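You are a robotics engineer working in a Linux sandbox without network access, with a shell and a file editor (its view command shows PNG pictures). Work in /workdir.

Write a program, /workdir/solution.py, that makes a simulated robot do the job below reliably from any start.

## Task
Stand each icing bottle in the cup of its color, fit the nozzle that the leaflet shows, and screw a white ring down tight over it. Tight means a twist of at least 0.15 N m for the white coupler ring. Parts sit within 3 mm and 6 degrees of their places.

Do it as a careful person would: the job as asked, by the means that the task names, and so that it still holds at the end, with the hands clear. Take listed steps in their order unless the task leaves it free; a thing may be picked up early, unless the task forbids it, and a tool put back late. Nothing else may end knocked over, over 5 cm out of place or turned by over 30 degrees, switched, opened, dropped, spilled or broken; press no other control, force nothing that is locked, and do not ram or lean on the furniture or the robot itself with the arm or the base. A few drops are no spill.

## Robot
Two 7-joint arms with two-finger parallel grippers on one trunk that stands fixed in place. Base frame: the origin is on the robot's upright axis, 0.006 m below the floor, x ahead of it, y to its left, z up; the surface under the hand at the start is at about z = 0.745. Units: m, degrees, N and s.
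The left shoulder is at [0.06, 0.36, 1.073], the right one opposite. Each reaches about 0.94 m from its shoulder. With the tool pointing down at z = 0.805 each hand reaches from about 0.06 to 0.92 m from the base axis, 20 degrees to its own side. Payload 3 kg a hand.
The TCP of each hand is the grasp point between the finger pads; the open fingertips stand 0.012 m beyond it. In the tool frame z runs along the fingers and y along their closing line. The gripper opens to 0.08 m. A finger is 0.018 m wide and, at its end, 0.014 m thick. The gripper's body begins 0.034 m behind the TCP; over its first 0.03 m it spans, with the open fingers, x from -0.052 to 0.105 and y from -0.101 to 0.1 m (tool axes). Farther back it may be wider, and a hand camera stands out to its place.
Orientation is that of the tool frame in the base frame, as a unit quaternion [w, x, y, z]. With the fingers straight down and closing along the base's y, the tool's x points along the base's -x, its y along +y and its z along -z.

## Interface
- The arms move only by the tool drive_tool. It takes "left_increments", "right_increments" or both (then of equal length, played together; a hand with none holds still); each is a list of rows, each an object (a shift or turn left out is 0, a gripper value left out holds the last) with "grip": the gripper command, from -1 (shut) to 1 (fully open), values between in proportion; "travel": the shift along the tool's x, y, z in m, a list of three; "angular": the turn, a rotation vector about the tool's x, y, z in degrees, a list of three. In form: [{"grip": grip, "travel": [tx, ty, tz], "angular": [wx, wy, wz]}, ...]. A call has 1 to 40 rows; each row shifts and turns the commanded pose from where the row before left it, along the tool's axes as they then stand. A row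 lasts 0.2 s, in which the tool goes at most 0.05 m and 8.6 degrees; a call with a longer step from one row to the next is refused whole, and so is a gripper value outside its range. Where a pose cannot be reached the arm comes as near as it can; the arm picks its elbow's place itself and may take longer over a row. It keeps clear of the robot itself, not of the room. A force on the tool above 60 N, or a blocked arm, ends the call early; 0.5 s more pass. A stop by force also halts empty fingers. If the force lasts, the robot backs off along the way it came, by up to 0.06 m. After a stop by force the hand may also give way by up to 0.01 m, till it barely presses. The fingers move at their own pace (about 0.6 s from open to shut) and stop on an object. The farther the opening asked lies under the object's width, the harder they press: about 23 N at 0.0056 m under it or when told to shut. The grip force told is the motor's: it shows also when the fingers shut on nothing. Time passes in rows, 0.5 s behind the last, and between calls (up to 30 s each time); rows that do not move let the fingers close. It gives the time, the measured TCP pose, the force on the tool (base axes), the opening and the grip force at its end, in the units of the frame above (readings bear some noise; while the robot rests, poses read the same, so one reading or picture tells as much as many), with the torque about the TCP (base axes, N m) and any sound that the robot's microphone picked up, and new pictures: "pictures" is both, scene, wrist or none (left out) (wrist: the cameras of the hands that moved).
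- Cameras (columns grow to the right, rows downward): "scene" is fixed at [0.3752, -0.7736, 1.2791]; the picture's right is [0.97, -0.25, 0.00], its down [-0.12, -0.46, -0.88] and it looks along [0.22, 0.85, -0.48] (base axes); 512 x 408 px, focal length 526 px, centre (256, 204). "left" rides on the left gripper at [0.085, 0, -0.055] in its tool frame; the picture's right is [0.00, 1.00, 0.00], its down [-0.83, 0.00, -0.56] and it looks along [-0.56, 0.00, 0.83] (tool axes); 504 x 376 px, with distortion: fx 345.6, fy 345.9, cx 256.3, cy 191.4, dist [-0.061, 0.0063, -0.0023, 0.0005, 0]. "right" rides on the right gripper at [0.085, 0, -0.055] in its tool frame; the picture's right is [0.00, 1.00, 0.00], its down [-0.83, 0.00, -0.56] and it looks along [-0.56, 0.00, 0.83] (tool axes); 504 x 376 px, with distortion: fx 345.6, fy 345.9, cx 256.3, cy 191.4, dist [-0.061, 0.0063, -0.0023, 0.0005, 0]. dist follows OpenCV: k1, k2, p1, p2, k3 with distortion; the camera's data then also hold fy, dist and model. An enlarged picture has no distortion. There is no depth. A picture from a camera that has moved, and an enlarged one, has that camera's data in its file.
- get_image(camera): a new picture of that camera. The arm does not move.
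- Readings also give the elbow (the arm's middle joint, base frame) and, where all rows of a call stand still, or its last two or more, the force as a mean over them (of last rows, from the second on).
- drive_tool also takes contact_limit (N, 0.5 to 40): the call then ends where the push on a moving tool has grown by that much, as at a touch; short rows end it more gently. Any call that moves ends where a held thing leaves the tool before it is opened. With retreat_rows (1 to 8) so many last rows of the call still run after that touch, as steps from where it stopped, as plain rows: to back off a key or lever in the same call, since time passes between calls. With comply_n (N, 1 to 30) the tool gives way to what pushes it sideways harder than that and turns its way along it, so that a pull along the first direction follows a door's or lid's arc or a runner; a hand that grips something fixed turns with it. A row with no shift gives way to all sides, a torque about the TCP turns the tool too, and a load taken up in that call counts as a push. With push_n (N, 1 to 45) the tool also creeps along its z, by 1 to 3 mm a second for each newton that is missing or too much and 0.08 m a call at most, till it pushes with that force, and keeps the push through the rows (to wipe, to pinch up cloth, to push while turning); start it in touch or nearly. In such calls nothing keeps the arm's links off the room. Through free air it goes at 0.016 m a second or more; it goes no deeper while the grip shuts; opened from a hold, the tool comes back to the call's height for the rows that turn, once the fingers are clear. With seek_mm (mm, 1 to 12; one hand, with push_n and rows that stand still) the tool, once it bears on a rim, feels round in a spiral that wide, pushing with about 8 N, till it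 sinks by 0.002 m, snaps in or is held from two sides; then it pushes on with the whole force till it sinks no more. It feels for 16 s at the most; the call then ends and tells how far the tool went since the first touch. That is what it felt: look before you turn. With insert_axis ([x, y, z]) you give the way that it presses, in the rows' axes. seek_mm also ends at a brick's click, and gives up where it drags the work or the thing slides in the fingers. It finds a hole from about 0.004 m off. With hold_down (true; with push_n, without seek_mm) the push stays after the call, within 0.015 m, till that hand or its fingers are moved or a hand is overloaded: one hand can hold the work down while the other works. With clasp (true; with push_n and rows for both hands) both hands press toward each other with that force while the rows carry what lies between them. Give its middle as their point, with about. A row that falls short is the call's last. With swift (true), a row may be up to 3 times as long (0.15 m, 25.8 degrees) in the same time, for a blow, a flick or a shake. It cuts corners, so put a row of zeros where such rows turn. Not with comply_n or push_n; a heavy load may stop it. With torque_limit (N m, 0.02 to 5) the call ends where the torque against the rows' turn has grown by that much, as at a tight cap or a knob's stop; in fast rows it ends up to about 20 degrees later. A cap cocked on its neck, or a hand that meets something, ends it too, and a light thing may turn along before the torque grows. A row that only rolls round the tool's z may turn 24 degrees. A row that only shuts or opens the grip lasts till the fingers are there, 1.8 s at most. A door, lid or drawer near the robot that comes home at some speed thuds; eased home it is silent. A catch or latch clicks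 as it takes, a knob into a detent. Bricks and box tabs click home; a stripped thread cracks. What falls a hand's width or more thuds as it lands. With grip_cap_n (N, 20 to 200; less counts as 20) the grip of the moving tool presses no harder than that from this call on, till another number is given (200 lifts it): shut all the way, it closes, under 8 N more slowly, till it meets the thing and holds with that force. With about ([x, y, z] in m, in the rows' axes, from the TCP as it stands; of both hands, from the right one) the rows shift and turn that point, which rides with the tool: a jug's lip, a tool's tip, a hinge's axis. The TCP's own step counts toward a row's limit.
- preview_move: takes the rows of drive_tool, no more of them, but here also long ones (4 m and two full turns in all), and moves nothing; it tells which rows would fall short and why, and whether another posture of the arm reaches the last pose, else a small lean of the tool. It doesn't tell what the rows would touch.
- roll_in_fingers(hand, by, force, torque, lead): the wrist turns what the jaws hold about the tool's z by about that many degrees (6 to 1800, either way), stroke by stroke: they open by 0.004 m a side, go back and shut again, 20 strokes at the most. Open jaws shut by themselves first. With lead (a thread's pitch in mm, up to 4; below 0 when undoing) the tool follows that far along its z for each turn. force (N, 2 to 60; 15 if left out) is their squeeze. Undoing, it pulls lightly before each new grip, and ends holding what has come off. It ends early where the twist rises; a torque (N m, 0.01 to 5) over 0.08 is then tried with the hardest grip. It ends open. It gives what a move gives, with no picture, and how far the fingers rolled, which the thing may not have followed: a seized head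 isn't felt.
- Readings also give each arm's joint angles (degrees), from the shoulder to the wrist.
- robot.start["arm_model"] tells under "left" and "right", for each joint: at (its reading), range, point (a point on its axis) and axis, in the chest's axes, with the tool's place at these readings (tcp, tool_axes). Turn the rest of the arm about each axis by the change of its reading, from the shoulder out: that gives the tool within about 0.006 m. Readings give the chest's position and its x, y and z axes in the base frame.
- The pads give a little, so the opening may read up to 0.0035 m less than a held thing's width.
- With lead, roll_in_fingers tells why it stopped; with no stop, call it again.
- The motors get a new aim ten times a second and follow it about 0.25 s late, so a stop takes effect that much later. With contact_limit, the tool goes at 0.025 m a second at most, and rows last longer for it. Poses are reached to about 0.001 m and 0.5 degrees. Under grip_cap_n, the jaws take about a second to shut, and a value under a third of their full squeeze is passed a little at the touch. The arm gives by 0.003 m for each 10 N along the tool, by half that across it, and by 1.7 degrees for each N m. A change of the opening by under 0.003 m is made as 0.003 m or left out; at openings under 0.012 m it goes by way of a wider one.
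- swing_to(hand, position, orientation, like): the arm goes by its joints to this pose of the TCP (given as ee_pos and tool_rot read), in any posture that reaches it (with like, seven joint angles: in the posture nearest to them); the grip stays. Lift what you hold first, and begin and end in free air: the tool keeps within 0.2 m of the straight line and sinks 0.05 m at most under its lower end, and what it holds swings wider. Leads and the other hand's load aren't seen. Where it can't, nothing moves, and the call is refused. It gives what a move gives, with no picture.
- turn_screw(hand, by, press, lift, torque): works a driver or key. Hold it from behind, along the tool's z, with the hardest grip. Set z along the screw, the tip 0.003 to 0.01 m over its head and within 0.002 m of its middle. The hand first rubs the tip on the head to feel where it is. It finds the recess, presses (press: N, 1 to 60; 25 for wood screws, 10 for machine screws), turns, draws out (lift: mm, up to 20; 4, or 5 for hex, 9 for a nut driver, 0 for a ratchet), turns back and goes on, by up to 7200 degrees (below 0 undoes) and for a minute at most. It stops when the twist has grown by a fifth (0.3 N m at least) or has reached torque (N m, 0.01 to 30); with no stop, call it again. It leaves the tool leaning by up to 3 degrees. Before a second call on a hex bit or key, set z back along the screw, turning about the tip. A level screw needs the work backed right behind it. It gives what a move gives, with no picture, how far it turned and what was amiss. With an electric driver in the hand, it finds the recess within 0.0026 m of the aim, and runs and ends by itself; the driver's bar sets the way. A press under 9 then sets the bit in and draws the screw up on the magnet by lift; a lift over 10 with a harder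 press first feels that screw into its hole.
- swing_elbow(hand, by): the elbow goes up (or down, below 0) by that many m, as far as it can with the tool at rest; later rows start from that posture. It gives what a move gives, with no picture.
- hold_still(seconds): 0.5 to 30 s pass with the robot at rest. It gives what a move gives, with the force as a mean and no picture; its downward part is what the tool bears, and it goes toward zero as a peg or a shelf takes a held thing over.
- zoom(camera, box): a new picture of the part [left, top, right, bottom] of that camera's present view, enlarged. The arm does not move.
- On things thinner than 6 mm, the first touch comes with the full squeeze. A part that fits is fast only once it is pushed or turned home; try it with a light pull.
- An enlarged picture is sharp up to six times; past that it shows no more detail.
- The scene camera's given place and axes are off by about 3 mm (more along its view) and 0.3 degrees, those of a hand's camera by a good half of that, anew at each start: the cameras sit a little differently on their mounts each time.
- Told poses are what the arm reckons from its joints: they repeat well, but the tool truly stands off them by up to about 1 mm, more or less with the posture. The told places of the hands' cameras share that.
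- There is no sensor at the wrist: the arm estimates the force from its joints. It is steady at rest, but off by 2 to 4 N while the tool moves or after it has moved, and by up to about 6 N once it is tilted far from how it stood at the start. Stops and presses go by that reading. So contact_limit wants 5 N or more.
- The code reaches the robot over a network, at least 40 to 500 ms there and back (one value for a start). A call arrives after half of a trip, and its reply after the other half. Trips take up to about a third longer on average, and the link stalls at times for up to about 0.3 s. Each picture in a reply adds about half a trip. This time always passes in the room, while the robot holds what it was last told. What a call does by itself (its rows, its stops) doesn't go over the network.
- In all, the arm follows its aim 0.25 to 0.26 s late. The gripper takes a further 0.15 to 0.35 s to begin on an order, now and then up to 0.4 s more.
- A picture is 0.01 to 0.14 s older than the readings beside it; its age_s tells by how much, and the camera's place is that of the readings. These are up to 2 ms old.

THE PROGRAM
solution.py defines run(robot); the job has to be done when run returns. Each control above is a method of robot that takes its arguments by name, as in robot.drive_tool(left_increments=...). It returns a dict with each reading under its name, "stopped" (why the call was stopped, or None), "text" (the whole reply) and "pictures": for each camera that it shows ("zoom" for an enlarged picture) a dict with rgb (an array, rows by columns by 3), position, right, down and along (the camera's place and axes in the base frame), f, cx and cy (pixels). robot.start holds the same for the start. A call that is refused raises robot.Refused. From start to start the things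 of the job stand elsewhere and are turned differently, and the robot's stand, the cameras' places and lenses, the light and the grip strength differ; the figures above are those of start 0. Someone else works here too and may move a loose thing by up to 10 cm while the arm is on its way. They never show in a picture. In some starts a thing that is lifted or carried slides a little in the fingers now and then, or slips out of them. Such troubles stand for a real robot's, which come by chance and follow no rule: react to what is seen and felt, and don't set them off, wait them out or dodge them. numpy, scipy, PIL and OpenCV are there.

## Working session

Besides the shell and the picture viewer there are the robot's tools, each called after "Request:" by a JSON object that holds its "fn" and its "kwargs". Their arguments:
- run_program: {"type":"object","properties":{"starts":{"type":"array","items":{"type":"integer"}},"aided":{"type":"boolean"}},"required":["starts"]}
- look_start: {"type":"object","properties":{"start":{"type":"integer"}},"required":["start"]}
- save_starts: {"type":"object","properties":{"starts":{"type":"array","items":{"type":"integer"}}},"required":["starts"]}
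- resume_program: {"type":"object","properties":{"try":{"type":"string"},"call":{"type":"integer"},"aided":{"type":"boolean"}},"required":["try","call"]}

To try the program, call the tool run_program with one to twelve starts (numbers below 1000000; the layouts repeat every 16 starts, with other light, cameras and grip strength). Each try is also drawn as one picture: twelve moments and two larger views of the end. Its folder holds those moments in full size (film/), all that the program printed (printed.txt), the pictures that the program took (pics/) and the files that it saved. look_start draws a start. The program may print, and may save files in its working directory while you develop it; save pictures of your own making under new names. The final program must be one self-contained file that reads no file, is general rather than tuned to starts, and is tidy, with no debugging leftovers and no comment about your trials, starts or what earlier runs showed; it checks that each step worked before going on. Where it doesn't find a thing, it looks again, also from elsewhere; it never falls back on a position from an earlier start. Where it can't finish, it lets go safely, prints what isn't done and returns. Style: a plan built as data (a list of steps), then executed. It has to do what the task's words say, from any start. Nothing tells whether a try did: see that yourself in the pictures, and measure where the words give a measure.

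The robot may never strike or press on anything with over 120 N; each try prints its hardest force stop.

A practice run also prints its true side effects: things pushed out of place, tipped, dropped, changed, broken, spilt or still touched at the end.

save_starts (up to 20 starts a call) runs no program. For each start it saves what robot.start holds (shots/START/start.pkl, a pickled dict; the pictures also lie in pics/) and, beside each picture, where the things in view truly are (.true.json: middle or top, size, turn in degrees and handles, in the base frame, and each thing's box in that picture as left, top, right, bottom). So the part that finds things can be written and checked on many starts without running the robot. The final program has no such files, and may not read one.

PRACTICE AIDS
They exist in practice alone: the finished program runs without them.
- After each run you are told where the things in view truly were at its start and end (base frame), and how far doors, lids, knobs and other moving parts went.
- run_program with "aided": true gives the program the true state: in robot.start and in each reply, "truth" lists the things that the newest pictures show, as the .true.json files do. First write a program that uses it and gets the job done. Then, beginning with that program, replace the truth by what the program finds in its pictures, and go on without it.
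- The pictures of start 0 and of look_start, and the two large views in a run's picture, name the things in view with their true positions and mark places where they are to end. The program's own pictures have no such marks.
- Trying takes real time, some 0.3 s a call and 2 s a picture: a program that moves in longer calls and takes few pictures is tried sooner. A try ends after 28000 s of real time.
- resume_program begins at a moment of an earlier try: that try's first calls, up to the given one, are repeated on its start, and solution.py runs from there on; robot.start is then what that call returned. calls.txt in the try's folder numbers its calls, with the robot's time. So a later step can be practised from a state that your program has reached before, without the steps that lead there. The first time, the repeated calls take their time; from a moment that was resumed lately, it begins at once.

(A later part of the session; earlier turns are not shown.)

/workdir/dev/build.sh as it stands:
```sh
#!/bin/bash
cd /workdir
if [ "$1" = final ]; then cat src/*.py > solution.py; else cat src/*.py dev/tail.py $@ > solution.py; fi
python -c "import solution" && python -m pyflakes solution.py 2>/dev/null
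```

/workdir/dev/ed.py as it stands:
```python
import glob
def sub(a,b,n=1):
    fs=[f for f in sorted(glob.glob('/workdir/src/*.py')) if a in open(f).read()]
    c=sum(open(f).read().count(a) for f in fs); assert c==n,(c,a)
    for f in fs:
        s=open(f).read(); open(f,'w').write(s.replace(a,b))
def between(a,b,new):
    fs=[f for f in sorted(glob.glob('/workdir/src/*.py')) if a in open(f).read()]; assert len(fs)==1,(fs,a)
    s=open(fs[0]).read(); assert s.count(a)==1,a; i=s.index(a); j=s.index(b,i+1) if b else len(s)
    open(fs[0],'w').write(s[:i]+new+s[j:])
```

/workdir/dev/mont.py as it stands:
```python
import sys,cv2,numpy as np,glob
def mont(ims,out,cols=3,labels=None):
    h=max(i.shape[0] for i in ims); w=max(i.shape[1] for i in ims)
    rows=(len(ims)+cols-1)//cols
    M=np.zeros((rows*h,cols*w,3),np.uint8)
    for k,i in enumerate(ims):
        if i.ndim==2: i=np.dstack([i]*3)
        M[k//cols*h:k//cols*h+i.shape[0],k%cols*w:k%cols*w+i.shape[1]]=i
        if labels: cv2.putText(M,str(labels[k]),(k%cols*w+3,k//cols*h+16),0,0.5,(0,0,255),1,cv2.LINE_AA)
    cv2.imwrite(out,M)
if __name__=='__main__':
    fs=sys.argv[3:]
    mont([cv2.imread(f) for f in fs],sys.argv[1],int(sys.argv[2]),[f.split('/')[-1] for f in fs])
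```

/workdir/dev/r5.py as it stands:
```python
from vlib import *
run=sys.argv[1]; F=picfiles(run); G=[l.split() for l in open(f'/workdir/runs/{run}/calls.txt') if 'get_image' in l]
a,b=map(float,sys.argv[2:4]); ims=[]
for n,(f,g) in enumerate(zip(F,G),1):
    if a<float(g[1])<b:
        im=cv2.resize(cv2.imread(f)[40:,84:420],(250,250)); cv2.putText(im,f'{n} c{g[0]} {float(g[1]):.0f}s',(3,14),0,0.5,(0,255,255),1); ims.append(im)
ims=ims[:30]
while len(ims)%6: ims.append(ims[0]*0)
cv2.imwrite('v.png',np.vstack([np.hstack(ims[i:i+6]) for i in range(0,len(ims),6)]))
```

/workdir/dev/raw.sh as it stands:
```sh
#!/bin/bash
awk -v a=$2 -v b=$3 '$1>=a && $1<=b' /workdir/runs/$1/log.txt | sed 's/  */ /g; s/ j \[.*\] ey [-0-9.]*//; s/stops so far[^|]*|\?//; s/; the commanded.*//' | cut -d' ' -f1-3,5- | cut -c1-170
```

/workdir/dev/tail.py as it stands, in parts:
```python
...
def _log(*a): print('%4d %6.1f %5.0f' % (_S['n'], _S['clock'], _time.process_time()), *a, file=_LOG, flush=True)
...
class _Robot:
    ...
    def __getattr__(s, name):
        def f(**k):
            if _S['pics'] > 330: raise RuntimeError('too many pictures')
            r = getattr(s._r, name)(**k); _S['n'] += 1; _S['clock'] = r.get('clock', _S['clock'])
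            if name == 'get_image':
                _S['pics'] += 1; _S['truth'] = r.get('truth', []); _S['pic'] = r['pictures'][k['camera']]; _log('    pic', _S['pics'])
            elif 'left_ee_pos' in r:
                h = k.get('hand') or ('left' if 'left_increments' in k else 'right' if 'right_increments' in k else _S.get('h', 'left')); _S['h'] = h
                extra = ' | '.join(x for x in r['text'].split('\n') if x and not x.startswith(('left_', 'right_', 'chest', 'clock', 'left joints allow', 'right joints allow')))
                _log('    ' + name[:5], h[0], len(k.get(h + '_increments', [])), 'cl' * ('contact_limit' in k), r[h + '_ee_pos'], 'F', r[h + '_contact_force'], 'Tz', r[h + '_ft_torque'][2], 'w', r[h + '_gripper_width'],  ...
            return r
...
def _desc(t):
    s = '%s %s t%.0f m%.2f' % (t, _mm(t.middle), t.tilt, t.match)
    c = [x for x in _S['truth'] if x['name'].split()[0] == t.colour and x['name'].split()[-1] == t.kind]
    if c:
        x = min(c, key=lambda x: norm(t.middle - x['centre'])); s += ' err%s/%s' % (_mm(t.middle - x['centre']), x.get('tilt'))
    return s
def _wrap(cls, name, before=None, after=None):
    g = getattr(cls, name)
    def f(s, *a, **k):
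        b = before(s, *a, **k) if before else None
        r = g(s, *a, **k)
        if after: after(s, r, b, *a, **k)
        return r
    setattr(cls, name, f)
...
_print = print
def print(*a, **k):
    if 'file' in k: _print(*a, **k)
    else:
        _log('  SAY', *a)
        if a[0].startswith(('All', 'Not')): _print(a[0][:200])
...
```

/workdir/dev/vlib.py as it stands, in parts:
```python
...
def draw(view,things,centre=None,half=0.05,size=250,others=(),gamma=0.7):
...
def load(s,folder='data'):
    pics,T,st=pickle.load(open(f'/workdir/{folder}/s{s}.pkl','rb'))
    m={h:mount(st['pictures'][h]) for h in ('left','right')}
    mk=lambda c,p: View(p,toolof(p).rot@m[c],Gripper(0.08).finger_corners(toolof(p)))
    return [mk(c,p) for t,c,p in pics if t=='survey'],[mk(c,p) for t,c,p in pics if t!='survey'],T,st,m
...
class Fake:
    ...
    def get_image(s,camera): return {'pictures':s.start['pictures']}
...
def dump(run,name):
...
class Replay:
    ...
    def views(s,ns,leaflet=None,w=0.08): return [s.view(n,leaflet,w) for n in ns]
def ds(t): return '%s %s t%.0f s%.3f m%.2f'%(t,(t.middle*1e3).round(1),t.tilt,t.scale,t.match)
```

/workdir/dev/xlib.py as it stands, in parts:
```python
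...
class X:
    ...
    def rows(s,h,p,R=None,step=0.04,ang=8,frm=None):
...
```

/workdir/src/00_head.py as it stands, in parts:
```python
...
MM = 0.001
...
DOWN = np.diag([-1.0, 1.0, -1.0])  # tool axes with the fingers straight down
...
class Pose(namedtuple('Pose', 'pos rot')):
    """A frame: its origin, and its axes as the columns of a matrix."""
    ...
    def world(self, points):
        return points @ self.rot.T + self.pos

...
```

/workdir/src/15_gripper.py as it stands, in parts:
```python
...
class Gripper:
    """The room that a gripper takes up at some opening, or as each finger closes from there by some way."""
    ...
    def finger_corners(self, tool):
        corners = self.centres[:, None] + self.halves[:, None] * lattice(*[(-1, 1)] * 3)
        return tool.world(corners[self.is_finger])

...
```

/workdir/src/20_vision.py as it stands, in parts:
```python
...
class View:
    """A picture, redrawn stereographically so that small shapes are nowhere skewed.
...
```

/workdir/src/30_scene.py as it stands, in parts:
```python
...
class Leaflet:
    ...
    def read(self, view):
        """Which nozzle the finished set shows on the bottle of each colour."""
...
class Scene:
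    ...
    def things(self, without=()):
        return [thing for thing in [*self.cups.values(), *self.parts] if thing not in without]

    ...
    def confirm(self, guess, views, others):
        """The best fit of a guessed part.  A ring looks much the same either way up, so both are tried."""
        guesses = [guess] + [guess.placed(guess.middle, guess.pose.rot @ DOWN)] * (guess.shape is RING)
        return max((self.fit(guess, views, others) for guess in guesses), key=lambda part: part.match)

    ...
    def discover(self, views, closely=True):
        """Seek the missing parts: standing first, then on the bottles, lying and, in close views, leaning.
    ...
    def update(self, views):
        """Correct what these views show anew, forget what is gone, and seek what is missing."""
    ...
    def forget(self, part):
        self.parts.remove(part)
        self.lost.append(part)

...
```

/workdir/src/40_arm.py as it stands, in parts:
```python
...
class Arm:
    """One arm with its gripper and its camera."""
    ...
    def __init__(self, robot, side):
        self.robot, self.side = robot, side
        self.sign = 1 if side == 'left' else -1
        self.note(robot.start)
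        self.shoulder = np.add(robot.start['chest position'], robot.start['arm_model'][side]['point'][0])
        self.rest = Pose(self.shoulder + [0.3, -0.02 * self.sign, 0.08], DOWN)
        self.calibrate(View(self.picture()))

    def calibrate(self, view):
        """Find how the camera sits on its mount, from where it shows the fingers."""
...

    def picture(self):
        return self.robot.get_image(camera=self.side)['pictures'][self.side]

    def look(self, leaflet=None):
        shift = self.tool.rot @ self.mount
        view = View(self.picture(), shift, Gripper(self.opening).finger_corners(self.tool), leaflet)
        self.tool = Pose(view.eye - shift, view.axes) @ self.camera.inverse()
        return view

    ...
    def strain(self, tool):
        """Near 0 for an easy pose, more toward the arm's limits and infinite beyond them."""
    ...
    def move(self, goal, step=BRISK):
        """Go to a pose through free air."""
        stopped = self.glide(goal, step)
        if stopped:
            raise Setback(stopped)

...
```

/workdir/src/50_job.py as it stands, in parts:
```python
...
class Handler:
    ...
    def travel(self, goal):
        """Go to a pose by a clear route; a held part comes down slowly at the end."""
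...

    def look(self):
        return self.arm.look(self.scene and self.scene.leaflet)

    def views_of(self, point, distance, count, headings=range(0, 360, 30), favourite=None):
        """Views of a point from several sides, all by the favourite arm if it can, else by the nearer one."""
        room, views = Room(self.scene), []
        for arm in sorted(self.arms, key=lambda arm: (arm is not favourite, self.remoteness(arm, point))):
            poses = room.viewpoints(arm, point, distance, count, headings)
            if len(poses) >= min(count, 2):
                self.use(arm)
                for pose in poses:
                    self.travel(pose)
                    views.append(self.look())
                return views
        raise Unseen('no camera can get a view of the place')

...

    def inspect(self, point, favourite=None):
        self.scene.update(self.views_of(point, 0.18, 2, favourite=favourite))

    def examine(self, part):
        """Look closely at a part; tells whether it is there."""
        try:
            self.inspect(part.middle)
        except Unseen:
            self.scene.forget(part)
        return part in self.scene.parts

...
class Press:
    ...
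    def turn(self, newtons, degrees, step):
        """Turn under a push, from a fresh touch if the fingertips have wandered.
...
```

View /workdir/dev/v.png

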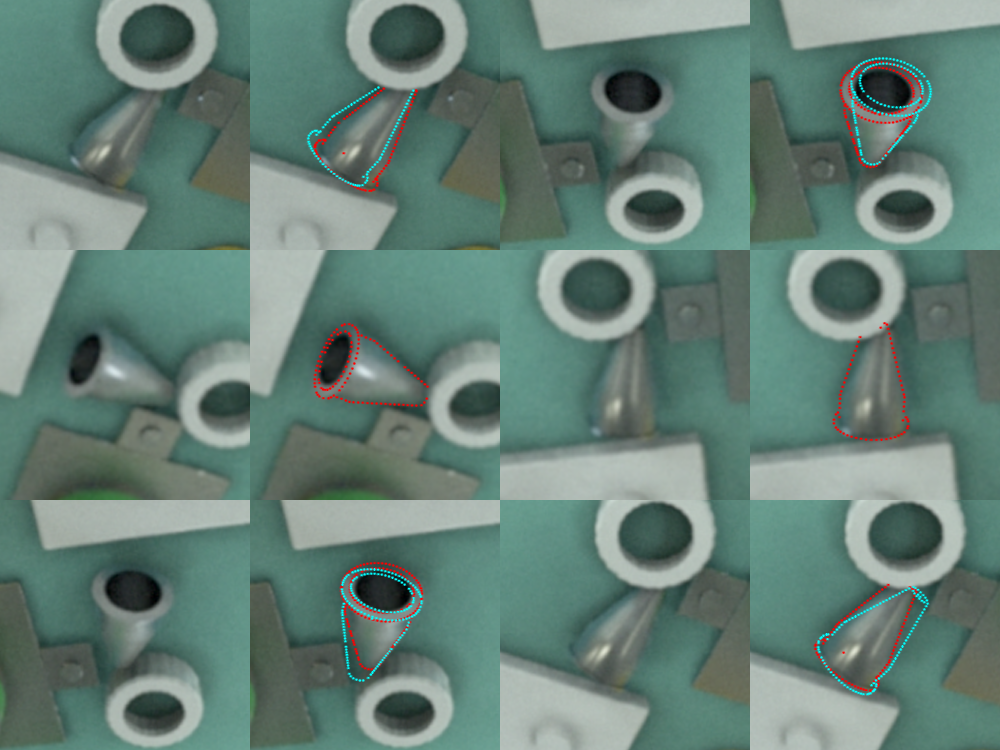

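```bash
cd /workdir; dev/raw.sh 054_start241 30 37 | cut -c1-120;  sed -n '31,37p' runs/054_start241/calls.txt; cat > dev/e_zoom.py <<'E'
def run(robot):
    robot = _Robot(robot); out = []
    arm = Arm(robot, 'right'); arm.mount = np.array([2.3, 0.1, -1.4]) * MM
    for point in ([0.6935, -0.1848, 0.7464], [0.6202, -0.1056, 0.7536], [0.6609, -0.0305, 0.7702]):
        point = np.array(point)
        for heading in (100, -50, 30):
            rot = turn(Z, heading) @ DOWN
            tool = Pose(point - rot @ arm.camera.world(0.22 * Z), rot)
            if arm.strain(tool) == np.inf: continue
            arm.move(tool)
            v = arm.look(); z = {}
            for k in (2, 3):
                w, h = 252 / k, 188 / k
                z[k] = robot.zoom(camera='right', box=[int(252 - w), int(188 - h), int(252 + w), int(188 + h)])['pictures']['zoom']
            out.append((point, heading, v.src, z))
    _pickle.dump(out, open('z.pkl', 'wb'))
    _print({k: (v.shape if k == 'rgb' else v) for k, v in z[2].items()})
E
dev/build.sh dev/e_zoom.py
```

```text
 30 32.6 pic 13
 31 34.4 drive r 4 [0.6196, -0.5005, 1.0601] F [1.1, 0.3, 0.5] Tz 0.07 w 0.0801 g 0.0 
 32 34.4 pic 14
 32 34.4 LEADS ['silver nozzle [ 695.4 -187.4 742.7] t103 m0.33 err[ 1.4 -2.4 -3.3]/105']
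 33 48.3 drive r 8 [0.663, -0.207, 0.8691] F [-0.3, -0.3, 0.6] Tz -0.04 w 0.0801 g 0.0 
 34 48.3 pic 15
 35 52.9 drive r 18 [0.7339, -0.1872, 0.8688] F [0.0, 0.7, 0.3] Tz -0.07 w 0.0801 g 0.1 
 36 52.9 pic 16
 36 52.9 LOST 16 silver nozzle [ 695.4 -187.4 742.7] t103 m0.33 err[ 1.4 -2.4 -3.3]/105
 36 52.9 seen 16 green cup [658.4 -98.9 750.7] t0 m0.51 d [-1. -0. 0.]
 36 52.9 seen 16 white ring [ 652.1 -196.9 745.4] t0 m0.73 err[0.1 0.1 0.4]/0 d [-0.2 -0.8 -1.2]
 36 52.9 table 0.7369 scale 1.002 [array([-2.6, -0.6, -0.1]), array([ 2.3, 0.1, -1.4])]
 36 52.9 has pink cup [632.7 69.2 750.7] t0 m0.50
 36 52.9 has yellow cup [645.1 -16.1 750.7] t0 m0.46
 36 52.9 has green cup [658.4 -98.9 750.7] t0 m0.51
 36 52.9 has pink bottle [618.7 354.4 779.9] t0 m0.82 err[-0.3 -0.6 -0.1]/0
 36 52.9 has yellow bottle [757.4 -88.2 782.6] t0 m0.75 err[-0.6 -0.2 2.6]/0
 36 52.9 has green bottle [ 550. -118.8 782.2] t0 m0.70 err[1. 0.2 2.2]/0
 36 52.9 has white ring [ 633.5 -371.4 743.8] t0 m0.73 err[ 1.5 1.6 -1.2]/0
 36 52.9 has white ring [ 652.1 -196.9 745.4] t0 m0.73 err[0.1 0.1 0.4]/0
 36 52.9 has white ring [ 546.2 -195.7 746.7] t0 m0.70 err[0.2 1.3 1.7]/0
 36 52.9 has blue nozzle [ 835.5 -189.5 758.6] t0 m0.67 err[1.5 1.5 0.6]/0
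 36 52.9 has gold nozzle [ 699.1 -330.2 756.7] t0 m0.63 err[ 1.1 1.8 -1.3]/0
 36 52.9 == read_leaflet
 37 58.5 swing r 0 [0.7338, -0.1869, 0.8691] F [0.6, 0.8, 0.6] Tz -0.04 w 0.0801 g 0.1 
31 34.4 s drive_tool
32 34.5 s get_image
33 48.3 s drive_tool
34 48.5 s get_image
35 52.9 s drive_tool
36 53.0 s get_image
37 58.5 s swing_elbow
```

Request:
{"fn": "resume_program", "kwargs": {"try": "054_start241", "call": 36, "aided": true}}

```text
start 241: the program ran to its end; ended at 90 s after 37 calls; force stops 0; side effects: none; picture: runs/055_start241/film.png
truly, at the start (base frame, m): pink icing bottle middle [0.619, 0.355, 0.78], turned -11.0 degrees; gold star nozzle middle [0.698, -0.332, 0.758], turned 34.0 degrees; yellow icing bottle middle [0.758, -0.088, 0.78], turned 155.0 degrees; silver round nozzle middle [0.694, -0.185, 0.746], turned -111.0 degrees; green icing bottle middle [0.549, -0.119, 0.78], turned -145.0 degrees; blue ribbon nozzle middle [0.834, -0.191, 0.758], turned 34.0 degrees; white coupler ring middle [0.652, -0.197, 0.745], turned -114.0 degrees; white coupler ring middle [0.546, -0.197, 0.745], turned 4.0 degrees; white coupler ring middle [0.632, -0.373, 0.745], turned -76.0 degrees; nozzle peg board middle [0.773, -0.248, 0.746], turned -81.0 degrees; leaflet middle [0.894, 0.133, 0.87], turned -76.0 degrees
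truly, at the end (base frame, m): pink icing bottle middle [0.619, 0.355, 0.78], turned -11.0 degrees; gold star nozzle middle [0.698, -0.332, 0.758], turned 34.0 degrees; yellow icing bottle middle [0.758, -0.088, 0.78], turned 155.0 degrees; silver round nozzle middle [0.694, -0.185, 0.746], turned -111.0 degrees; green icing bottle middle [0.549, -0.119, 0.78], turned -145.0 degrees; blue ribbon nozzle middle [0.834, -0.191, 0.758], turned 34.0 degrees; white coupler ring middle [0.652, -0.197, 0.745], turned -114.0 degrees; white coupler ring middle [0.546, -0.197, 0.745], turned 4.0 degrees; white coupler ring middle [0.632, -0.373, 0.745], turned -76.0 degrees; nozzle peg board middle [0.773, -0.248, 0.746], turned -81.0 degrees; leaflet middle [0.894, 0.133, 0.87], turned -76.0 degrees
{'position': array([ 0.5552, -0.092 ,  0.9524]), 'right': array([-0.5007,  0.8656,  0.0017]), 'down': array([0.715 , 0.4125, 0.5645]), 'along': array([ 0.4879,  0.2838, -0.8255]), 'f': 681.8, 'cx': 260.8, 'cy': 194.3, 'age_s': 0.023, 'rgb': (376, 504, 3)}
```

```bash
cd /workdir/dev; cat > r16.py <<'E'
from vlib import *
run='054_start241'
V,S,d=dump(run,'upd116'); true=[p for p in S.parts if p.colour=='silver'][0]
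V,S,d=dump(run,'upd051'); g2=[p for p in S.parts if p.colour=='silver'][0]
V,S,d=dump(run,'upd016'); g=[p for p in S.parts if p.colour=='silver'][0]; S.parts.remove(g)
Zs=pickle.load(open('/workdir/runs/055_start241/z.pkl','rb'))
def shrink(p,k):
    if k==1: return p
    rgb=cv2.resize(np.float32(p['rgb']),None,fx=1/k,fy=1/k,interpolation=cv2.INTER_AREA)
    return dict(p,rgb=rgb,f=p['f']/k,cx=p['cx']/k,cy=p['cy']/k)
def mk(z,zoom,k): return View(*z[2],S.leaflet) if zoom==1 else View(shrink(z[3][zoom],k),z[2][1],z[2][2],S.leaflet)
print([(z[0],z[1]) for z in Zs]); rows=[]
for zoom,k in ((1,1),(2,1),(2,2),(3,2),(3,3)):
    V=[mk(z,zoom,k) for z in Zs[:2]]; oth=S.things()
    r=[S.confirm(t,V,oth) for t in (true,g,g2)]
    print(zoom,k,'faint',[round(float(v.faint),3) for v in V],[ds(t)[14:] for t in r])
    for P in (Zs[:2],Zs[3:5],Zs[6:8]):
        W=[mk(z,zoom,k) for z in P]; n=len(S.parts); S.discover(W); print('     ',[ds(p)[14:] for p in S.parts[n:]],'leads',[ds(p)[14:] for p in S.leads[:2]]); del S.parts[n:]
    rows.append(np.vstack([draw(v,[],true.middle,0.04,200,oth) for v in V]))
cv2.imwrite('v.png',np.hstack(rows))
E
python r16.py
```

```text
[(array([ 0.6935, -0.1848,  0.7464]), 100), (array([ 0.6935, -0.1848,  0.7464]), -50), (array([ 0.6935, -0.1848,  0.7464]), 30), (array([ 0.6202, -0.1056,  0.7536]), 100), (array([ 0.6202, -0.1056,  0.7536]), -50), (array([ 0.6202, -0.1056,  0.7536]), 30), (array([ 0.6609, -0.0305,  0.7702]), 100), (array([ 0.6609, -0.0305,  0.7702]), -50), (array([ 0.6609, -0.0305,  0.7702]), 30)]
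1 1 faint [0.02, 0.023] ['[ 693.5 -184.3  746.6] t104 s1.002 m0.53', '[ 694.7 -186.4  742.8] t103 s1.002 m0.39', '[ 693.3 -184.2  746.8] t103 s1.002 m0.54']
      ['[ 693.4 -184.2  746.7] t104 s1.002 m0.55'] leads []
      ['[ 694.4 -184.8  745.6] t108 s1.002 m0.51'] leads []
      [] leads []
2 1 faint [0.019, 0.019] ['[ 693.5 -184.2  746.3] t103 s1.002 m0.73', '[ 693.4 -184.6  745.3] t98 s1.002 m0.61', '[ 693.5 -184.2  746.3] t103 s1.002 m0.72']
      ['[ 693.5 -184.2  746.3] t103 s1.002 m0.73'] leads []
      [] leads ['[618.9 -18.1 783.2] t56 s1.002 m0.52', '[642.4 -21.5 753.4] t105 s1.002 m0.47']
      [] leads ['[591.3 -85.3 748.6] t93 s1.002 m0.51']
2 2 faint [0.02, 0.019] ['[ 693.2 -184.2  746.6] t104 s1.002 m0.64', '[ 693.4 -184.7  745.5] t99 s1.002 m0.54', '[ 693.1 -184.1  746.8] t103 s1.002 m0.60']
      ['[ 693.2 -184.2  746.7] t104 s1.002 m0.65'] leads []
      [] leads ['[638.  -29.  763.2] t18 s1.002 m0.44', '[ 689.  -131.9  760.6] t68 s1.002 m0.36']
      [] leads ['[600.8 -93.1 764.9] t8 s1.002 m0.37', '[676.5 -60.5 746.3] t98 s1.002 m0.35']
3 2 faint [0.021, 0.02] ['[ 693.4 -184.2  746.4] t103 s1.002 m0.72', '[ 693.8 -186.5  742.6] t99 s1.002 m0.00', '[ 693.4 -184.2  746.4] t103 s1.002 m0.71']
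      ['[ 693.4 -184.2  746.4] t103 s1.002 m0.72'] leads []
      [] leads ['[620.2 -50.8 766. ] t74 s1.002 m0.56', '[ 640.2 -138.8  762.7] t88 s1.002 m0.41']
      [] leads ['[674.4  16.2 747. ] t97 s1.002 m0.42', '[680.  -57.5 756.7] t17 s1.002 m0.32']
3 3 faint [0.028, 0.026] ['[ 693.3 -184.2  746.4] t104 s1.002 m0.64', '[ 693.8 -186.8  740.6] t99 s1.002 m0.00', '[ 693.3 -184.2  746.4] t104 s1.002 m0.64']
      ['[ 693.3 -184.2  746.4] t104 s1.002 m0.63'] leads []
      [] leads ['[ 638.3 -135.1  755.7] t94 s1.002 m0.49']
      [] leads ['[675.1  15.7 745.9] t98 s1.002 m0.40']
```

View /workdir/dev/v.png

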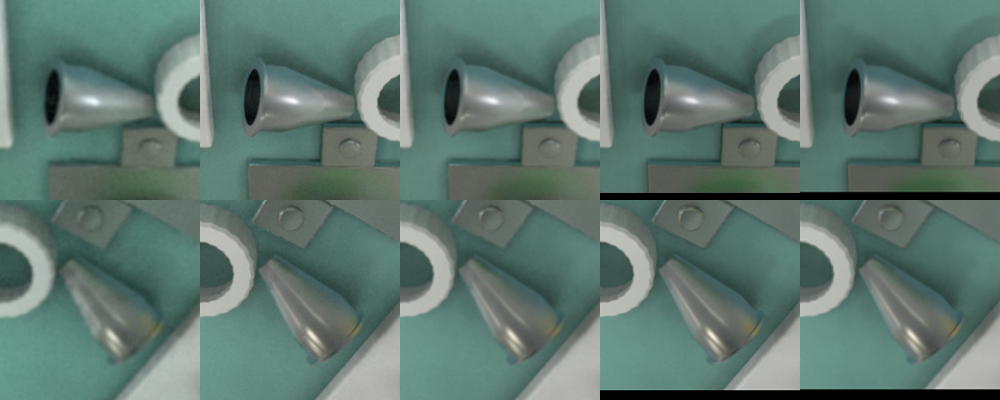

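```bash
cd /workdir/dev; python - <<'E'
from ed import *
sub('''        self.calibrate(View(self.picture()))
''','''        picture = self.picture()
        rows, columns = picture['rgb'].shape[:2]
        self.middle_box = [columns // 4, rows // 4, 3 * columns // 4, 3 * rows // 4]
        self.calibrate(View(picture))
''')
between('''    def picture(self):''','''        self.tool = Pose(view.eye - shift''','''    def picture(self, enlarged=False):
        if enlarged:
            return self.robot.zoom(camera=self.side, box=self.middle_box)['pictures']['zoom']
        return self.robot.get_image(camera=self.side)['pictures'][self.side]

    def look(self, leaflet, enlarged):
        shift = self.tool.rot @ self.mount
        view = View(self.picture(enlarged), shift, Gripper(self.opening).finger_corners(self.tool), leaflet)
''')
sub('''    def look(self):
        return self.arm.look(self.scene and self.scene.leaflet)

    def views_of(self, point, distance, count, headings=range(0, 360, 30), favourite=None):''','''    def look(self, enlarged=False):
        return self.arm.look(self.scene and self.scene.leaflet, enlarged)

    def views_of(self, point, distance, count, headings=range(0, 360, 30), favourite=None, enlarged=False):''')
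sub('''                    self.travel(pose)
                    views.append(self.look())''','''                    self.travel(pose)
                    views.append(self.look(enlarged))''')
between('''    def inspect(self, point''','''        except Unseen:
            self.scene.forget(part)''','''    def inspect(self, point, favourite=None, enlarged=False):
        self.scene.update(self.views_of(point, 0.18, 2, favourite=favourite, enlarged=enlarged))

    def examine(self, part):
        """Look closely at a part; tells whether it is there.  A lying nozzle mirrors the table
        and shows faint edges, so the pictures are enlarged for it."""
        try:
            self.inspect(part.middle, enlarged=part.kind == 'nozzle' and part.tilt > 10)
''')
E
python - <<'E'
s=open('tail.py').read()
s=s.replace("if name == 'get_image':","if name in ('get_image', 'zoom'):").replace("r['pictures'][k['camera']]","r['pictures']['zoom' if name == 'zoom' else k['camera']]")
s+='''_wrap(Scene, 'confirm', None, lambda s, r, b, g, v, o: g in s.parts and v[0].focal > 550 and _log('  ZOOMED', _desc(r)))
'''
open('tail.py','w').write(s)
s=open('r5.py').read().replace("if 'get_image' in l]","if 'get_image' in l or 'zoom' in l]"); open('r5.py','w').write(s)
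E
./build.sh; grep -h "middle" /dev/null; python - <<'E'
import pickle,glob,json
for f in sorted(glob.glob('/workdir/data/s*.pkl'))[:40]:
    try:
        pics,T,st=pickle.load(open(f,'rb'))
        s=int(f.split('/s')[-1][:-4]); print(s%16,[(t['name'].split()[0],t.get('tilt')) for t in T if t.get('tilt') and 'leaflet' not in t['name']],end='; ')
    except Exception as e: pass
E
```

```text
5 []; 6 []; 7 []; 8 []; 10 [('gold', 101)]; 11 []; 13 [('nozzle', 180)]; 14 []; 15 []; 1 [('silver', 105)]; 12 [('blue', 100)]; 2 [('nozzle', 180)]; 
```

Request:
{"fn": "run_program", "kwargs": {"starts": [241,257,273,289,305,250,266,282,298,252,268,249], "aided": true}}

```text
start 241: the program ran to its end; ended at 1445 s after 948 calls; force stops 0; side effects: none; picture: runs/056_start241/film.png
truly, at the start (base frame, m): pink icing bottle middle [0.619, 0.355, 0.78], turned -11.0 degrees; gold star nozzle middle [0.698, -0.332, 0.758], turned 34.0 degrees; yellow icing bottle middle [0.758, -0.088, 0.78], turned 155.0 degrees; silver round nozzle middle [0.694, -0.185, 0.746], turned -111.0 degrees; green icing bottle middle [0.549, -0.119, 0.78], turned -145.0 degrees; blue ribbon nozzle middle [0.834, -0.191, 0.758], turned 34.0 degrees; white coupler ring middle [0.652, -0.197, 0.745], turned -114.0 degrees; white coupler ring middle [0.546, -0.197, 0.745], turned 4.0 degrees; white coupler ring middle [0.632, -0.373, 0.745], turned -76.0 degrees; nozzle peg board middle [0.773, -0.248, 0.746], turned -81.0 degrees; leaflet middle [0.894, 0.133, 0.87], turned -76.0 degrees
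truly, at the end (base frame, m): pink icing bottle middle [0.632, 0.07, 0.784], turned -76.0 degrees; gold star nozzle middle [0.633, 0.069, 0.839], turned 28.0 degrees; yellow icing bottle middle [0.646, -0.015, 0.784], turned 146.0 degrees; silver round nozzle middle [0.647, -0.015, 0.839], turned 24.0 degrees; green icing bottle middle [0.658, -0.099, 0.784], turned 172.0 degrees; blue ribbon nozzle middle [0.658, -0.099, 0.839], turned -39.0 degrees; white coupler ring middle [0.632, 0.07, 0.816], turned 24.0 degrees; white coupler ring middle [0.646, -0.015, 0.816], turned 144.0 degrees; white coupler ring middle [0.658, -0.099, 0.816], turned 56.0 degrees
All done.

start 257: the program ran to its end; ended at 1381 s after 970 calls; force stops 0; side effects: none; picture: runs/056_start257/film.png
truly, at the start (base frame, m): pink icing bottle middle [0.619, 0.355, 0.78], turned -11.0 degrees; gold star nozzle middle [0.698, -0.332, 0.758], turned 34.0 degrees; yellow icing bottle middle [0.758, -0.088, 0.78], turned 155.0 degrees; silver round nozzle middle [0.692, -0.188, 0.754], turned -82.0 degrees; green icing bottle middle [0.549, -0.119, 0.78], turned -145.0 degrees; blue ribbon nozzle middle [0.834, -0.191, 0.758], turned 34.0 degrees; white coupler ring middle [0.653, -0.197, 0.745], turned -114.0 degrees; white coupler ring middle [0.546, -0.197, 0.745], turned 4.0 degrees; white coupler ring middle [0.632, -0.373, 0.745], turned -76.0 degrees; nozzle peg board middle [0.773, -0.248, 0.746], turned -81.0 degrees; leaflet middle [0.894, 0.133, 0.87], turned -76.0 degrees
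truly, at the end (base frame, m): pink icing bottle middle [0.632, 0.069, 0.784], turned 29.0 degrees; gold star nozzle middle [0.633, 0.069, 0.839], turned 140.0 degrees; yellow icing bottle middle [0.646, -0.015, 0.784], turned -109.0 degrees; silver round nozzle middle [0.646, -0.016, 0.839], turned 87.0 degrees; green icing bottle middle [0.659, -0.1, 0.784], turned 16.0 degrees; blue ribbon nozzle middle [0.66, -0.1, 0.839], turned -164.0 degrees; white coupler ring middle [0.632, 0.069, 0.816], turned 143.0 degrees; white coupler ring middle [0.646, -0.015, 0.816], turned -116.0 degrees; white coupler ring middle [0.659, -0.1, 0.816], turned -101.0 degrees
All done.

start 273: the program ran to its end; ended at 1498 s after 998 calls; force stops 0; side effects: none; picture: runs/056_start273/film.png
truly, at the start (base frame, m): pink icing bottle middle [0.619, 0.355, 0.78], turned -11.0 degrees; gold star nozzle middle [0.698, -0.332, 0.758], turned 34.0 degrees; yellow icing bottle middle [0.758, -0.089, 0.78], turned 155.0 degrees; silver round nozzle middle [0.692, -0.188, 0.755], turned -80.0 degrees; green icing bottle middle [0.549, -0.119, 0.78], turned -145.0 degrees; blue ribbon nozzle middle [0.834, -0.191, 0.758], turned 34.0 degrees; white coupler ring middle [0.654, -0.197, 0.745], turned -115.0 degrees; white coupler ring middle [0.546, -0.197, 0.745], turned 4.0 degrees; white coupler ring middle [0.632, -0.373, 0.745], turned -76.0 degrees; nozzle peg board middle [0.772, -0.249, 0.746], turned -81.0 degrees; leaflet middle [0.894, 0.133, 0.87], turned -76.0 degrees
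truly, at the end (base frame, m): pink icing bottle middle [0.633, 0.069, 0.784], turned -14.0 degrees; gold star nozzle middle [0.633, 0.069, 0.839], turned 104.0 degrees; yellow icing bottle middle [0.646, -0.015, 0.784], turned -137.0 degrees; silver round nozzle middle [0.646, -0.015, 0.839], turned 32.0 degrees; green icing bottle middle [0.659, -0.1, 0.784], turned -140.0 degrees; blue ribbon nozzle middle [0.66, -0.1, 0.839], turned 10.0 degrees; white coupler ring middle [0.633, 0.069, 0.816], turned 94.0 degrees; white coupler ring middle [0.646, -0.015, 0.816], turned -146.0 degrees; white coupler ring middle [0.659, -0.1, 0.816], turned 103.0 degrees
All done.

start 289: the program ran to its end; ended at 1509 s after 1061 calls; force stops 0; side effects: none; picture: runs/056_start289/film.png
truly, at the start (base frame, m): pink icing bottle middle [0.619, 0.355, 0.78], turned -11.0 degrees; gold star nozzle middle [0.698, -0.332, 0.758], turned 34.0 degrees; yellow icing bottle middle [0.758, -0.088, 0.78], turned 155.0 degrees; silver round nozzle middle [0.693, -0.187, 0.746], turned -111.0 degrees; green icing bottle middle [0.549, -0.119, 0.78], turned -145.0 degrees; blue ribbon nozzle middle [0.834, -0.191, 0.758], turned 34.0 degrees; white coupler ring middle [0.65, -0.197, 0.745], turned -113.0 degrees; white coupler ring middle [0.546, -0.197, 0.745], turned 4.0 degrees; white coupler ring middle [0.632, -0.373, 0.745], turned -76.0 degrees; leaflet middle [0.894, 0.133, 0.87], turned -76.0 degrees; nozzle peg board middle [0.773, -0.248, 0.746], turned -81.0 degrees
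truly, at the end (base frame, m): pink icing bottle middle [0.633, 0.07, 0.784], turned -44.0 degrees; gold star nozzle middle [0.634, 0.07, 0.839], turned 116.0 degrees; yellow icing bottle middle [0.646, -0.014, 0.784], turned -101.0 degrees; silver round nozzle middle [0.646, -0.014, 0.839], turned -107.0 degrees; green icing bottle middle [0.658, -0.099, 0.784], turned -167.0 degrees; blue ribbon nozzle middle [0.658, -0.1, 0.839], turned 84.0 degrees; white coupler ring middle [0.633, 0.07, 0.816], turned 57.0 degrees; white coupler ring middle [0.646, -0.014, 0.816], turned 167.0 degrees; white coupler ring middle [0.658, -0.099, 0.816], turned 91.0 degrees
All done.

start 305: the program ran to its end; ended at 1309 s after 995 calls; force stops 0; side effects: none; picture: runs/056_start305/film.png
truly, at the start (base frame, m): pink icing bottle middle [0.619, 0.355, 0.78], turned -11.0 degrees; gold star nozzle middle [0.698, -0.332, 0.758], turned 34.0 degrees; yellow icing bottle middle [0.758, -0.089, 0.78], turned 155.0 degrees; silver round nozzle middle [0.69, -0.193, 0.758], turned -47.0 degrees; green icing bottle middle [0.549, -0.119, 0.78], turned -145.0 degrees; blue ribbon nozzle middle [0.834, -0.191, 0.758], turned 34.0 degrees; white coupler ring middle [0.654, -0.197, 0.745], turned -115.0 degrees; white coupler ring middle [0.546, -0.197, 0.745], turned 4.0 degrees; white coupler ring middle [0.632, -0.373, 0.745], turned -76.0 degrees; nozzle peg board middle [0.772, -0.249, 0.746], turned -81.0 degrees; leaflet middle [0.894, 0.133, 0.87], turned -76.0 degrees
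truly, at the end (base frame, m): pink icing bottle middle [0.632, 0.07, 0.784], turned 157.0 degrees; gold star nozzle middle [0.632, 0.07, 0.839], turned -88.0 degrees; yellow icing bottle middle [0.645, -0.015, 0.784], turned -74.0 degrees; silver round nozzle middle [0.645, -0.015, 0.839], turned 75.0 degrees; green icing bottle middle [0.658, -0.099, 0.784], turned 136.0 degrees; blue ribbon nozzle middle [0.658, -0.1, 0.839], turned 165.0 degrees; white coupler ring middle [0.632, 0.07, 0.816], turned -103.0 degrees; white coupler ring middle [0.645, -0.015, 0.816], turned -81.0 degrees; white coupler ring middle [0.658, -0.099, 0.816], turned 16.0 degrees
All done.

start 250: the program ran to its end; ended at 1629 s after 838 calls; force stops 0; side effects: none; picture: runs/056_start250/film.png
truly, at the start (base frame, m): pink icing bottle middle [0.715, 0.116, 0.782], turned -22.0 degrees; gold star nozzle middle [0.682, -0.192, 0.763], turned 27.0 degrees; yellow icing bottle middle [0.527, 0.336, 0.782], turned -174.0 degrees; silver round nozzle middle [0.655, -0.107, 0.764], turned -115.0 degrees; green icing bottle middle [0.779, -0.077, 0.782], turned 86.0 degrees; blue ribbon nozzle middle [0.746, -0.449, 0.76], turned 109.0 degrees; white coupler ring middle [0.78, 0.003, 0.747], turned -1.0 degrees; white coupler ring middle [0.555, -0.177, 0.747], turned -114.0 degrees; white coupler ring middle [0.551, -0.311, 0.747], turned -53.0 degrees; nozzle peg board middle [0.779, -0.26, 0.748], turned -81.0 degrees; leaflet middle [0.972, -0.085, 0.882], turned -73.0 degrees
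truly, at the end (base frame, m): pink icing bottle middle [0.636, 0.057, 0.786], turned -77.0 degrees; gold star nozzle middle [0.635, 0.056, 0.842], turned -14.0 degrees; yellow icing bottle middle [0.649, -0.028, 0.786], turned -158.0 degrees; silver round nozzle middle [0.668, -0.114, 0.753], turned 106.0 degrees; green icing bottle middle [0.779, -0.077, 0.782], turned 86.0 degrees; blue ribbon nozzle middle [0.746, -0.449, 0.76], turned 109.0 degrees; white coupler ring middle [0.636, 0.057, 0.818], turned 54.0 degrees; white coupler ring middle [0.555, -0.177, 0.747], turned -114.0 degrees; white coupler ring middle [0.551, -0.311, 0.747], turned -53.0 degrees
Not done: clear the caddy; stand the green bottle in its cup; fit the nozzle on the yellow bottle; fit the nozzle on the green bottle; put a ring on the yellow bottle; screw the ring on the yellow bot

start 266: the program ran to its end; ended at 1237 s after 799 calls; force stops 0; side effects: none; picture: runs/056_start266/film.png
truly, at the start (base frame, m): pink icing bottle middle [0.715, 0.115, 0.782], turned -22.0 degrees; gold star nozzle middle [0.68, -0.189, 0.763], turned 27.0 degrees; yellow icing bottle middle [0.527, 0.336, 0.782], turned -174.0 degrees; silver round nozzle middle [0.655, -0.107, 0.764], turned -115.0 degrees; green icing bottle middle [0.779, -0.078, 0.782], turned 86.0 degrees; blue ribbon nozzle middle [0.746, -0.449, 0.76], turned 109.0 degrees; white coupler ring middle [0.78, 0.002, 0.747], turned -1.0 degrees; white coupler ring middle [0.554, -0.177, 0.747], turned -114.0 degrees; white coupler ring middle [0.551, -0.311, 0.747], turned -53.0 degrees; nozzle peg board middle [0.779, -0.26, 0.748], turned -81.0 degrees; leaflet middle [0.972, -0.086, 0.882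], turned -73.0 degrees
truly, at the end (base frame, m): pink icing bottle middle [0.636, 0.056, 0.786], turned 50.0 degrees; gold star nozzle middle [0.636, 0.056, 0.842], turned 140.0 degrees; yellow icing bottle middle [0.65, -0.029, 0.786], turned -91.0 degrees; silver round nozzle middle [0.65, -0.029, 0.842], turned -7.0 degrees; green icing bottle middle [0.665, -0.113, 0.786], turned 35.0 degrees; blue ribbon nozzle middle [0.665, -0.113, 0.842], turned 65.0 degrees; white coupler ring middle [0.636, 0.056, 0.818], turned 174.0 degrees; white coupler ring middle [0.65, -0.029, 0.818], turned 105.0 degrees; white coupler ring middle [0.665, -0.113, 0.818], turned -16.0 degrees
All done.

start 282: the program ran to its end; ended at 1261 s after 844 calls; force stops 0; side effects: none; picture: runs/056_start282/film.png
truly, at the start (base frame, m): pink icing bottle middle [0.715, 0.115, 0.782], turned -22.0 degrees; gold star nozzle middle [0.686, -0.193, 0.763], turned 25.0 degrees; yellow icing bottle middle [0.527, 0.336, 0.782], turned -174.0 degrees; silver round nozzle middle [0.655, -0.107, 0.764], turned -115.0 degrees; green icing bottle middle [0.779, -0.078, 0.782], turned 86.0 degrees; blue ribbon nozzle middle [0.746, -0.449, 0.76], turned 109.0 degrees; white coupler ring middle [0.78, 0.002, 0.747], turned -1.0 degrees; white coupler ring middle [0.554, -0.177, 0.747], turned -114.0 degrees; white coupler ring middle [0.551, -0.311, 0.747], turned -53.0 degrees; nozzle peg board middle [0.779, -0.26, 0.748], turned -81.0 degrees
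truly, at the end (base frame, m): pink icing bottle middle [0.636, 0.056, 0.786], turned -99.0 degrees; gold star nozzle middle [0.637, 0.056, 0.842], turned -37.0 degrees; yellow icing bottle middle [0.65, -0.029, 0.786], turned 112.0 degrees; silver round nozzle middle [0.651, -0.029, 0.842], turned 172.0 degrees; green icing bottle middle [0.663, -0.113, 0.786], turned 45.0 degrees; blue ribbon nozzle middle [0.664, -0.114, 0.842], turned 79.0 degrees; white coupler ring middle [0.636, 0.056, 0.818], turned -33.0 degrees; white coupler ring middle [0.65, -0.029, 0.818], turned -110.0 degrees; white coupler ring middle [0.663, -0.113, 0.818], turned -19.0 degrees
All done.

start 298: the program ran to its end; ended at 1184 s after 864 calls; force stops 0; side effects: none; picture: runs/056_start298/film.png
truly, at the start (base frame, m): pink icing bottle middle [0.715, 0.116, 0.782], turned -22.0 degrees; gold star nozzle middle [0.688, -0.207, 0.76], turned 27.0 degrees; yellow icing bottle middle [0.527, 0.336, 0.782], turned -174.0 degrees; silver round nozzle middle [0.655, -0.107, 0.764], turned -115.0 degrees; green icing bottle middle [0.779, -0.077, 0.782], turned 86.0 degrees; blue ribbon nozzle middle [0.746, -0.449, 0.76], turned 109.0 degrees; white coupler ring middle [0.78, 0.003, 0.747], turned -1.0 degrees; white coupler ring middle [0.555, -0.177, 0.747], turned -114.0 degrees; white coupler ring middle [0.551, -0.311, 0.747], turned -53.0 degrees; nozzle peg board middle [0.779, -0.26, 0.748], turned -81.0 degrees
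truly, at the end (base frame, m): pink icing bottle middle [0.637, 0.056, 0.786], turned -65.0 degrees; gold star nozzle middle [0.636, 0.056, 0.842], turned 20.0 degrees; yellow icing bottle middle [0.651, -0.028, 0.786], turned 133.0 degrees; silver round nozzle middle [0.652, -0.028, 0.842], turned 172.0 degrees; green icing bottle middle [0.664, -0.112, 0.786], turned 71.0 degrees; blue ribbon nozzle middle [0.664, -0.112, 0.842], turned 77.0 degrees; white coupler ring middle [0.637, 0.056, 0.818], turned 46.0 degrees; white coupler ring middle [0.651, -0.028, 0.818], turned -107.0 degrees; white coupler ring middle [0.664, -0.112, 0.818], turned 7.0 degrees
All done.

start 252: the program ran to its end; ended at 1253 s after 853 calls; force stops 0; side effects: none; picture: runs/056_start252/film.png
truly, at the start (base frame, m): pink icing bottle middle [0.466, 0.201, 0.776], turned -61.0 degrees; gold star nozzle middle [0.469, -0.258, 0.754], turned 90.0 degrees; yellow icing bottle middle [0.675, -0.112, 0.776], turned -93.0 degrees; silver round nozzle middle [0.405, -0.139, 0.754], turned -160.0 degrees; green icing bottle middle [0.639, 0.133, 0.776], turned -40.0 degrees; blue ribbon nozzle middle [0.551, -0.343, 0.744], turned 78.0 degrees; white coupler ring middle [0.447, -0.045, 0.741], turned 52.0 degrees; white coupler ring middle [0.524, -0.578, 0.741], turned -123.0 degrees; white coupler ring middle [0.787, -0.46, 0.741], turned 48.0 degrees; nozzle peg board middle [0.606, -0.369, 0.742], turned -107.0 degrees
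truly, at the end (base frame, m): pink icing bottle middle [0.558, -0.029, 0.78], turned -166.0 degrees; gold star nozzle middle [0.558, -0.029, 0.836], turned -1.0 degrees; yellow icing bottle middle [0.555, -0.115, 0.78], turned -162.0 degrees; silver round nozzle middle [0.555, -0.116, 0.836], turned 161.0 degrees; green icing bottle middle [0.555, -0.201, 0.78], turned 27.0 degrees; blue ribbon nozzle middle [0.556, -0.201, 0.836], turned 107.0 degrees; white coupler ring middle [0.558, -0.029, 0.812], turned 8.0 degrees; white coupler ring middle [0.555, -0.201, 0.812], turned 35.0 degrees; white coupler ring middle [0.555, -0.115, 0.812], turned 86.0 degrees
All done.

start 268: the program ran to its end; ended at 1090 s after 757 calls; force stops 0; side effects: none; picture: runs/056_start268/film.png
truly, at the start (base frame, m): gold star nozzle middle [0.469, -0.258, 0.754], turned 90.0 degrees; yellow icing bottle middle [0.675, -0.112, 0.776], turned -93.0 degrees; silver round nozzle middle [0.405, -0.139, 0.754], turned -160.0 degrees; green icing bottle middle [0.639, 0.133, 0.776], turned -40.0 degrees; blue ribbon nozzle middle [0.549, -0.343, 0.744], turned 77.0 degrees; white coupler ring middle [0.447, -0.045, 0.741], turned 52.0 degrees; white coupler ring middle [0.524, -0.578, 0.741], turned -123.0 degrees; white coupler ring middle [0.787, -0.46, 0.741], turned 48.0 degrees; nozzle peg board middle [0.606, -0.369, 0.742], turned -107.0 degrees
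truly, at the end (base frame, m): pink icing bottle middle [0.557, -0.03, 0.78], turned -116.0 degrees; gold star nozzle middle [0.558, -0.03, 0.836], turned 68.0 degrees; yellow icing bottle middle [0.557, -0.115, 0.78], turned -167.0 degrees; silver round nozzle middle [0.557, -0.116, 0.836], turned 159.0 degrees; green icing bottle middle [0.555, -0.202, 0.78], turned -84.0 degrees; blue ribbon nozzle middle [0.555, -0.202, 0.836], turned 3.0 degrees; white coupler ring middle [0.557, -0.03, 0.812], turned 60.0 degrees; white coupler ring middle [0.555, -0.202, 0.812], turned -75.0 degrees; white coupler ring middle [0.557, -0.115, 0.812], turned 81.0 degrees
All done.

start 249: the program ran to its end; ended at 1293 s after 862 calls; force stops 0; side effects: none; picture: runs/056_start249/film.png
truly, at the start (base frame, m): pink icing bottle middle [0.622, 0.295, 0.779], turned -134.0 degrees; gold star nozzle middle [0.412, -0.178, 0.757], turned 34.0 degrees; yellow icing bottle middle [0.754, -0.03, 0.779], turned -18.0 degrees; silver round nozzle middle [0.716, -0.379, 0.757], turned -111.0 degrees; green icing bottle middle [0.745, 0.241, 0.779], turned 107.0 degrees; blue ribbon nozzle middle [0.821, -0.269, 0.757], turned 2.0 degrees; white coupler ring middle [0.756, 0.052, 0.743], turned 150.0 degrees; white coupler ring middle [0.637, -0.162, 0.743], turned 22.0 degrees; white coupler ring middle [0.539, -0.189, 0.743], turned -87.0 degrees; nozzle peg board middle [0.722, -0.181, 0.744], turned -89.0 degrees
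truly, at the end (base frame, m): pink icing bottle middle [0.624, 0.153, 0.783], turned 102.0 degrees; gold star nozzle middle [0.625, 0.153, 0.84], turned -48.0 degrees; yellow icing bottle middle [0.627, 0.067, 0.783], turned -83.0 degrees; silver round nozzle middle [0.628, 0.067, 0.84], turned -173.0 degrees; green icing bottle middle [0.629, -0.021, 0.783], turned -19.0 degrees; blue ribbon nozzle middle [0.629, -0.021, 0.84], turned -94.0 degrees; white coupler ring middle [0.624, 0.153, 0.816], turned -79.0 degrees; white coupler ring middle [0.627, 0.067, 0.816], turned -146.0 degrees; white coupler ring middle [0.629, -0.021, 0.816], turned 42.0 degrees
All done.
```

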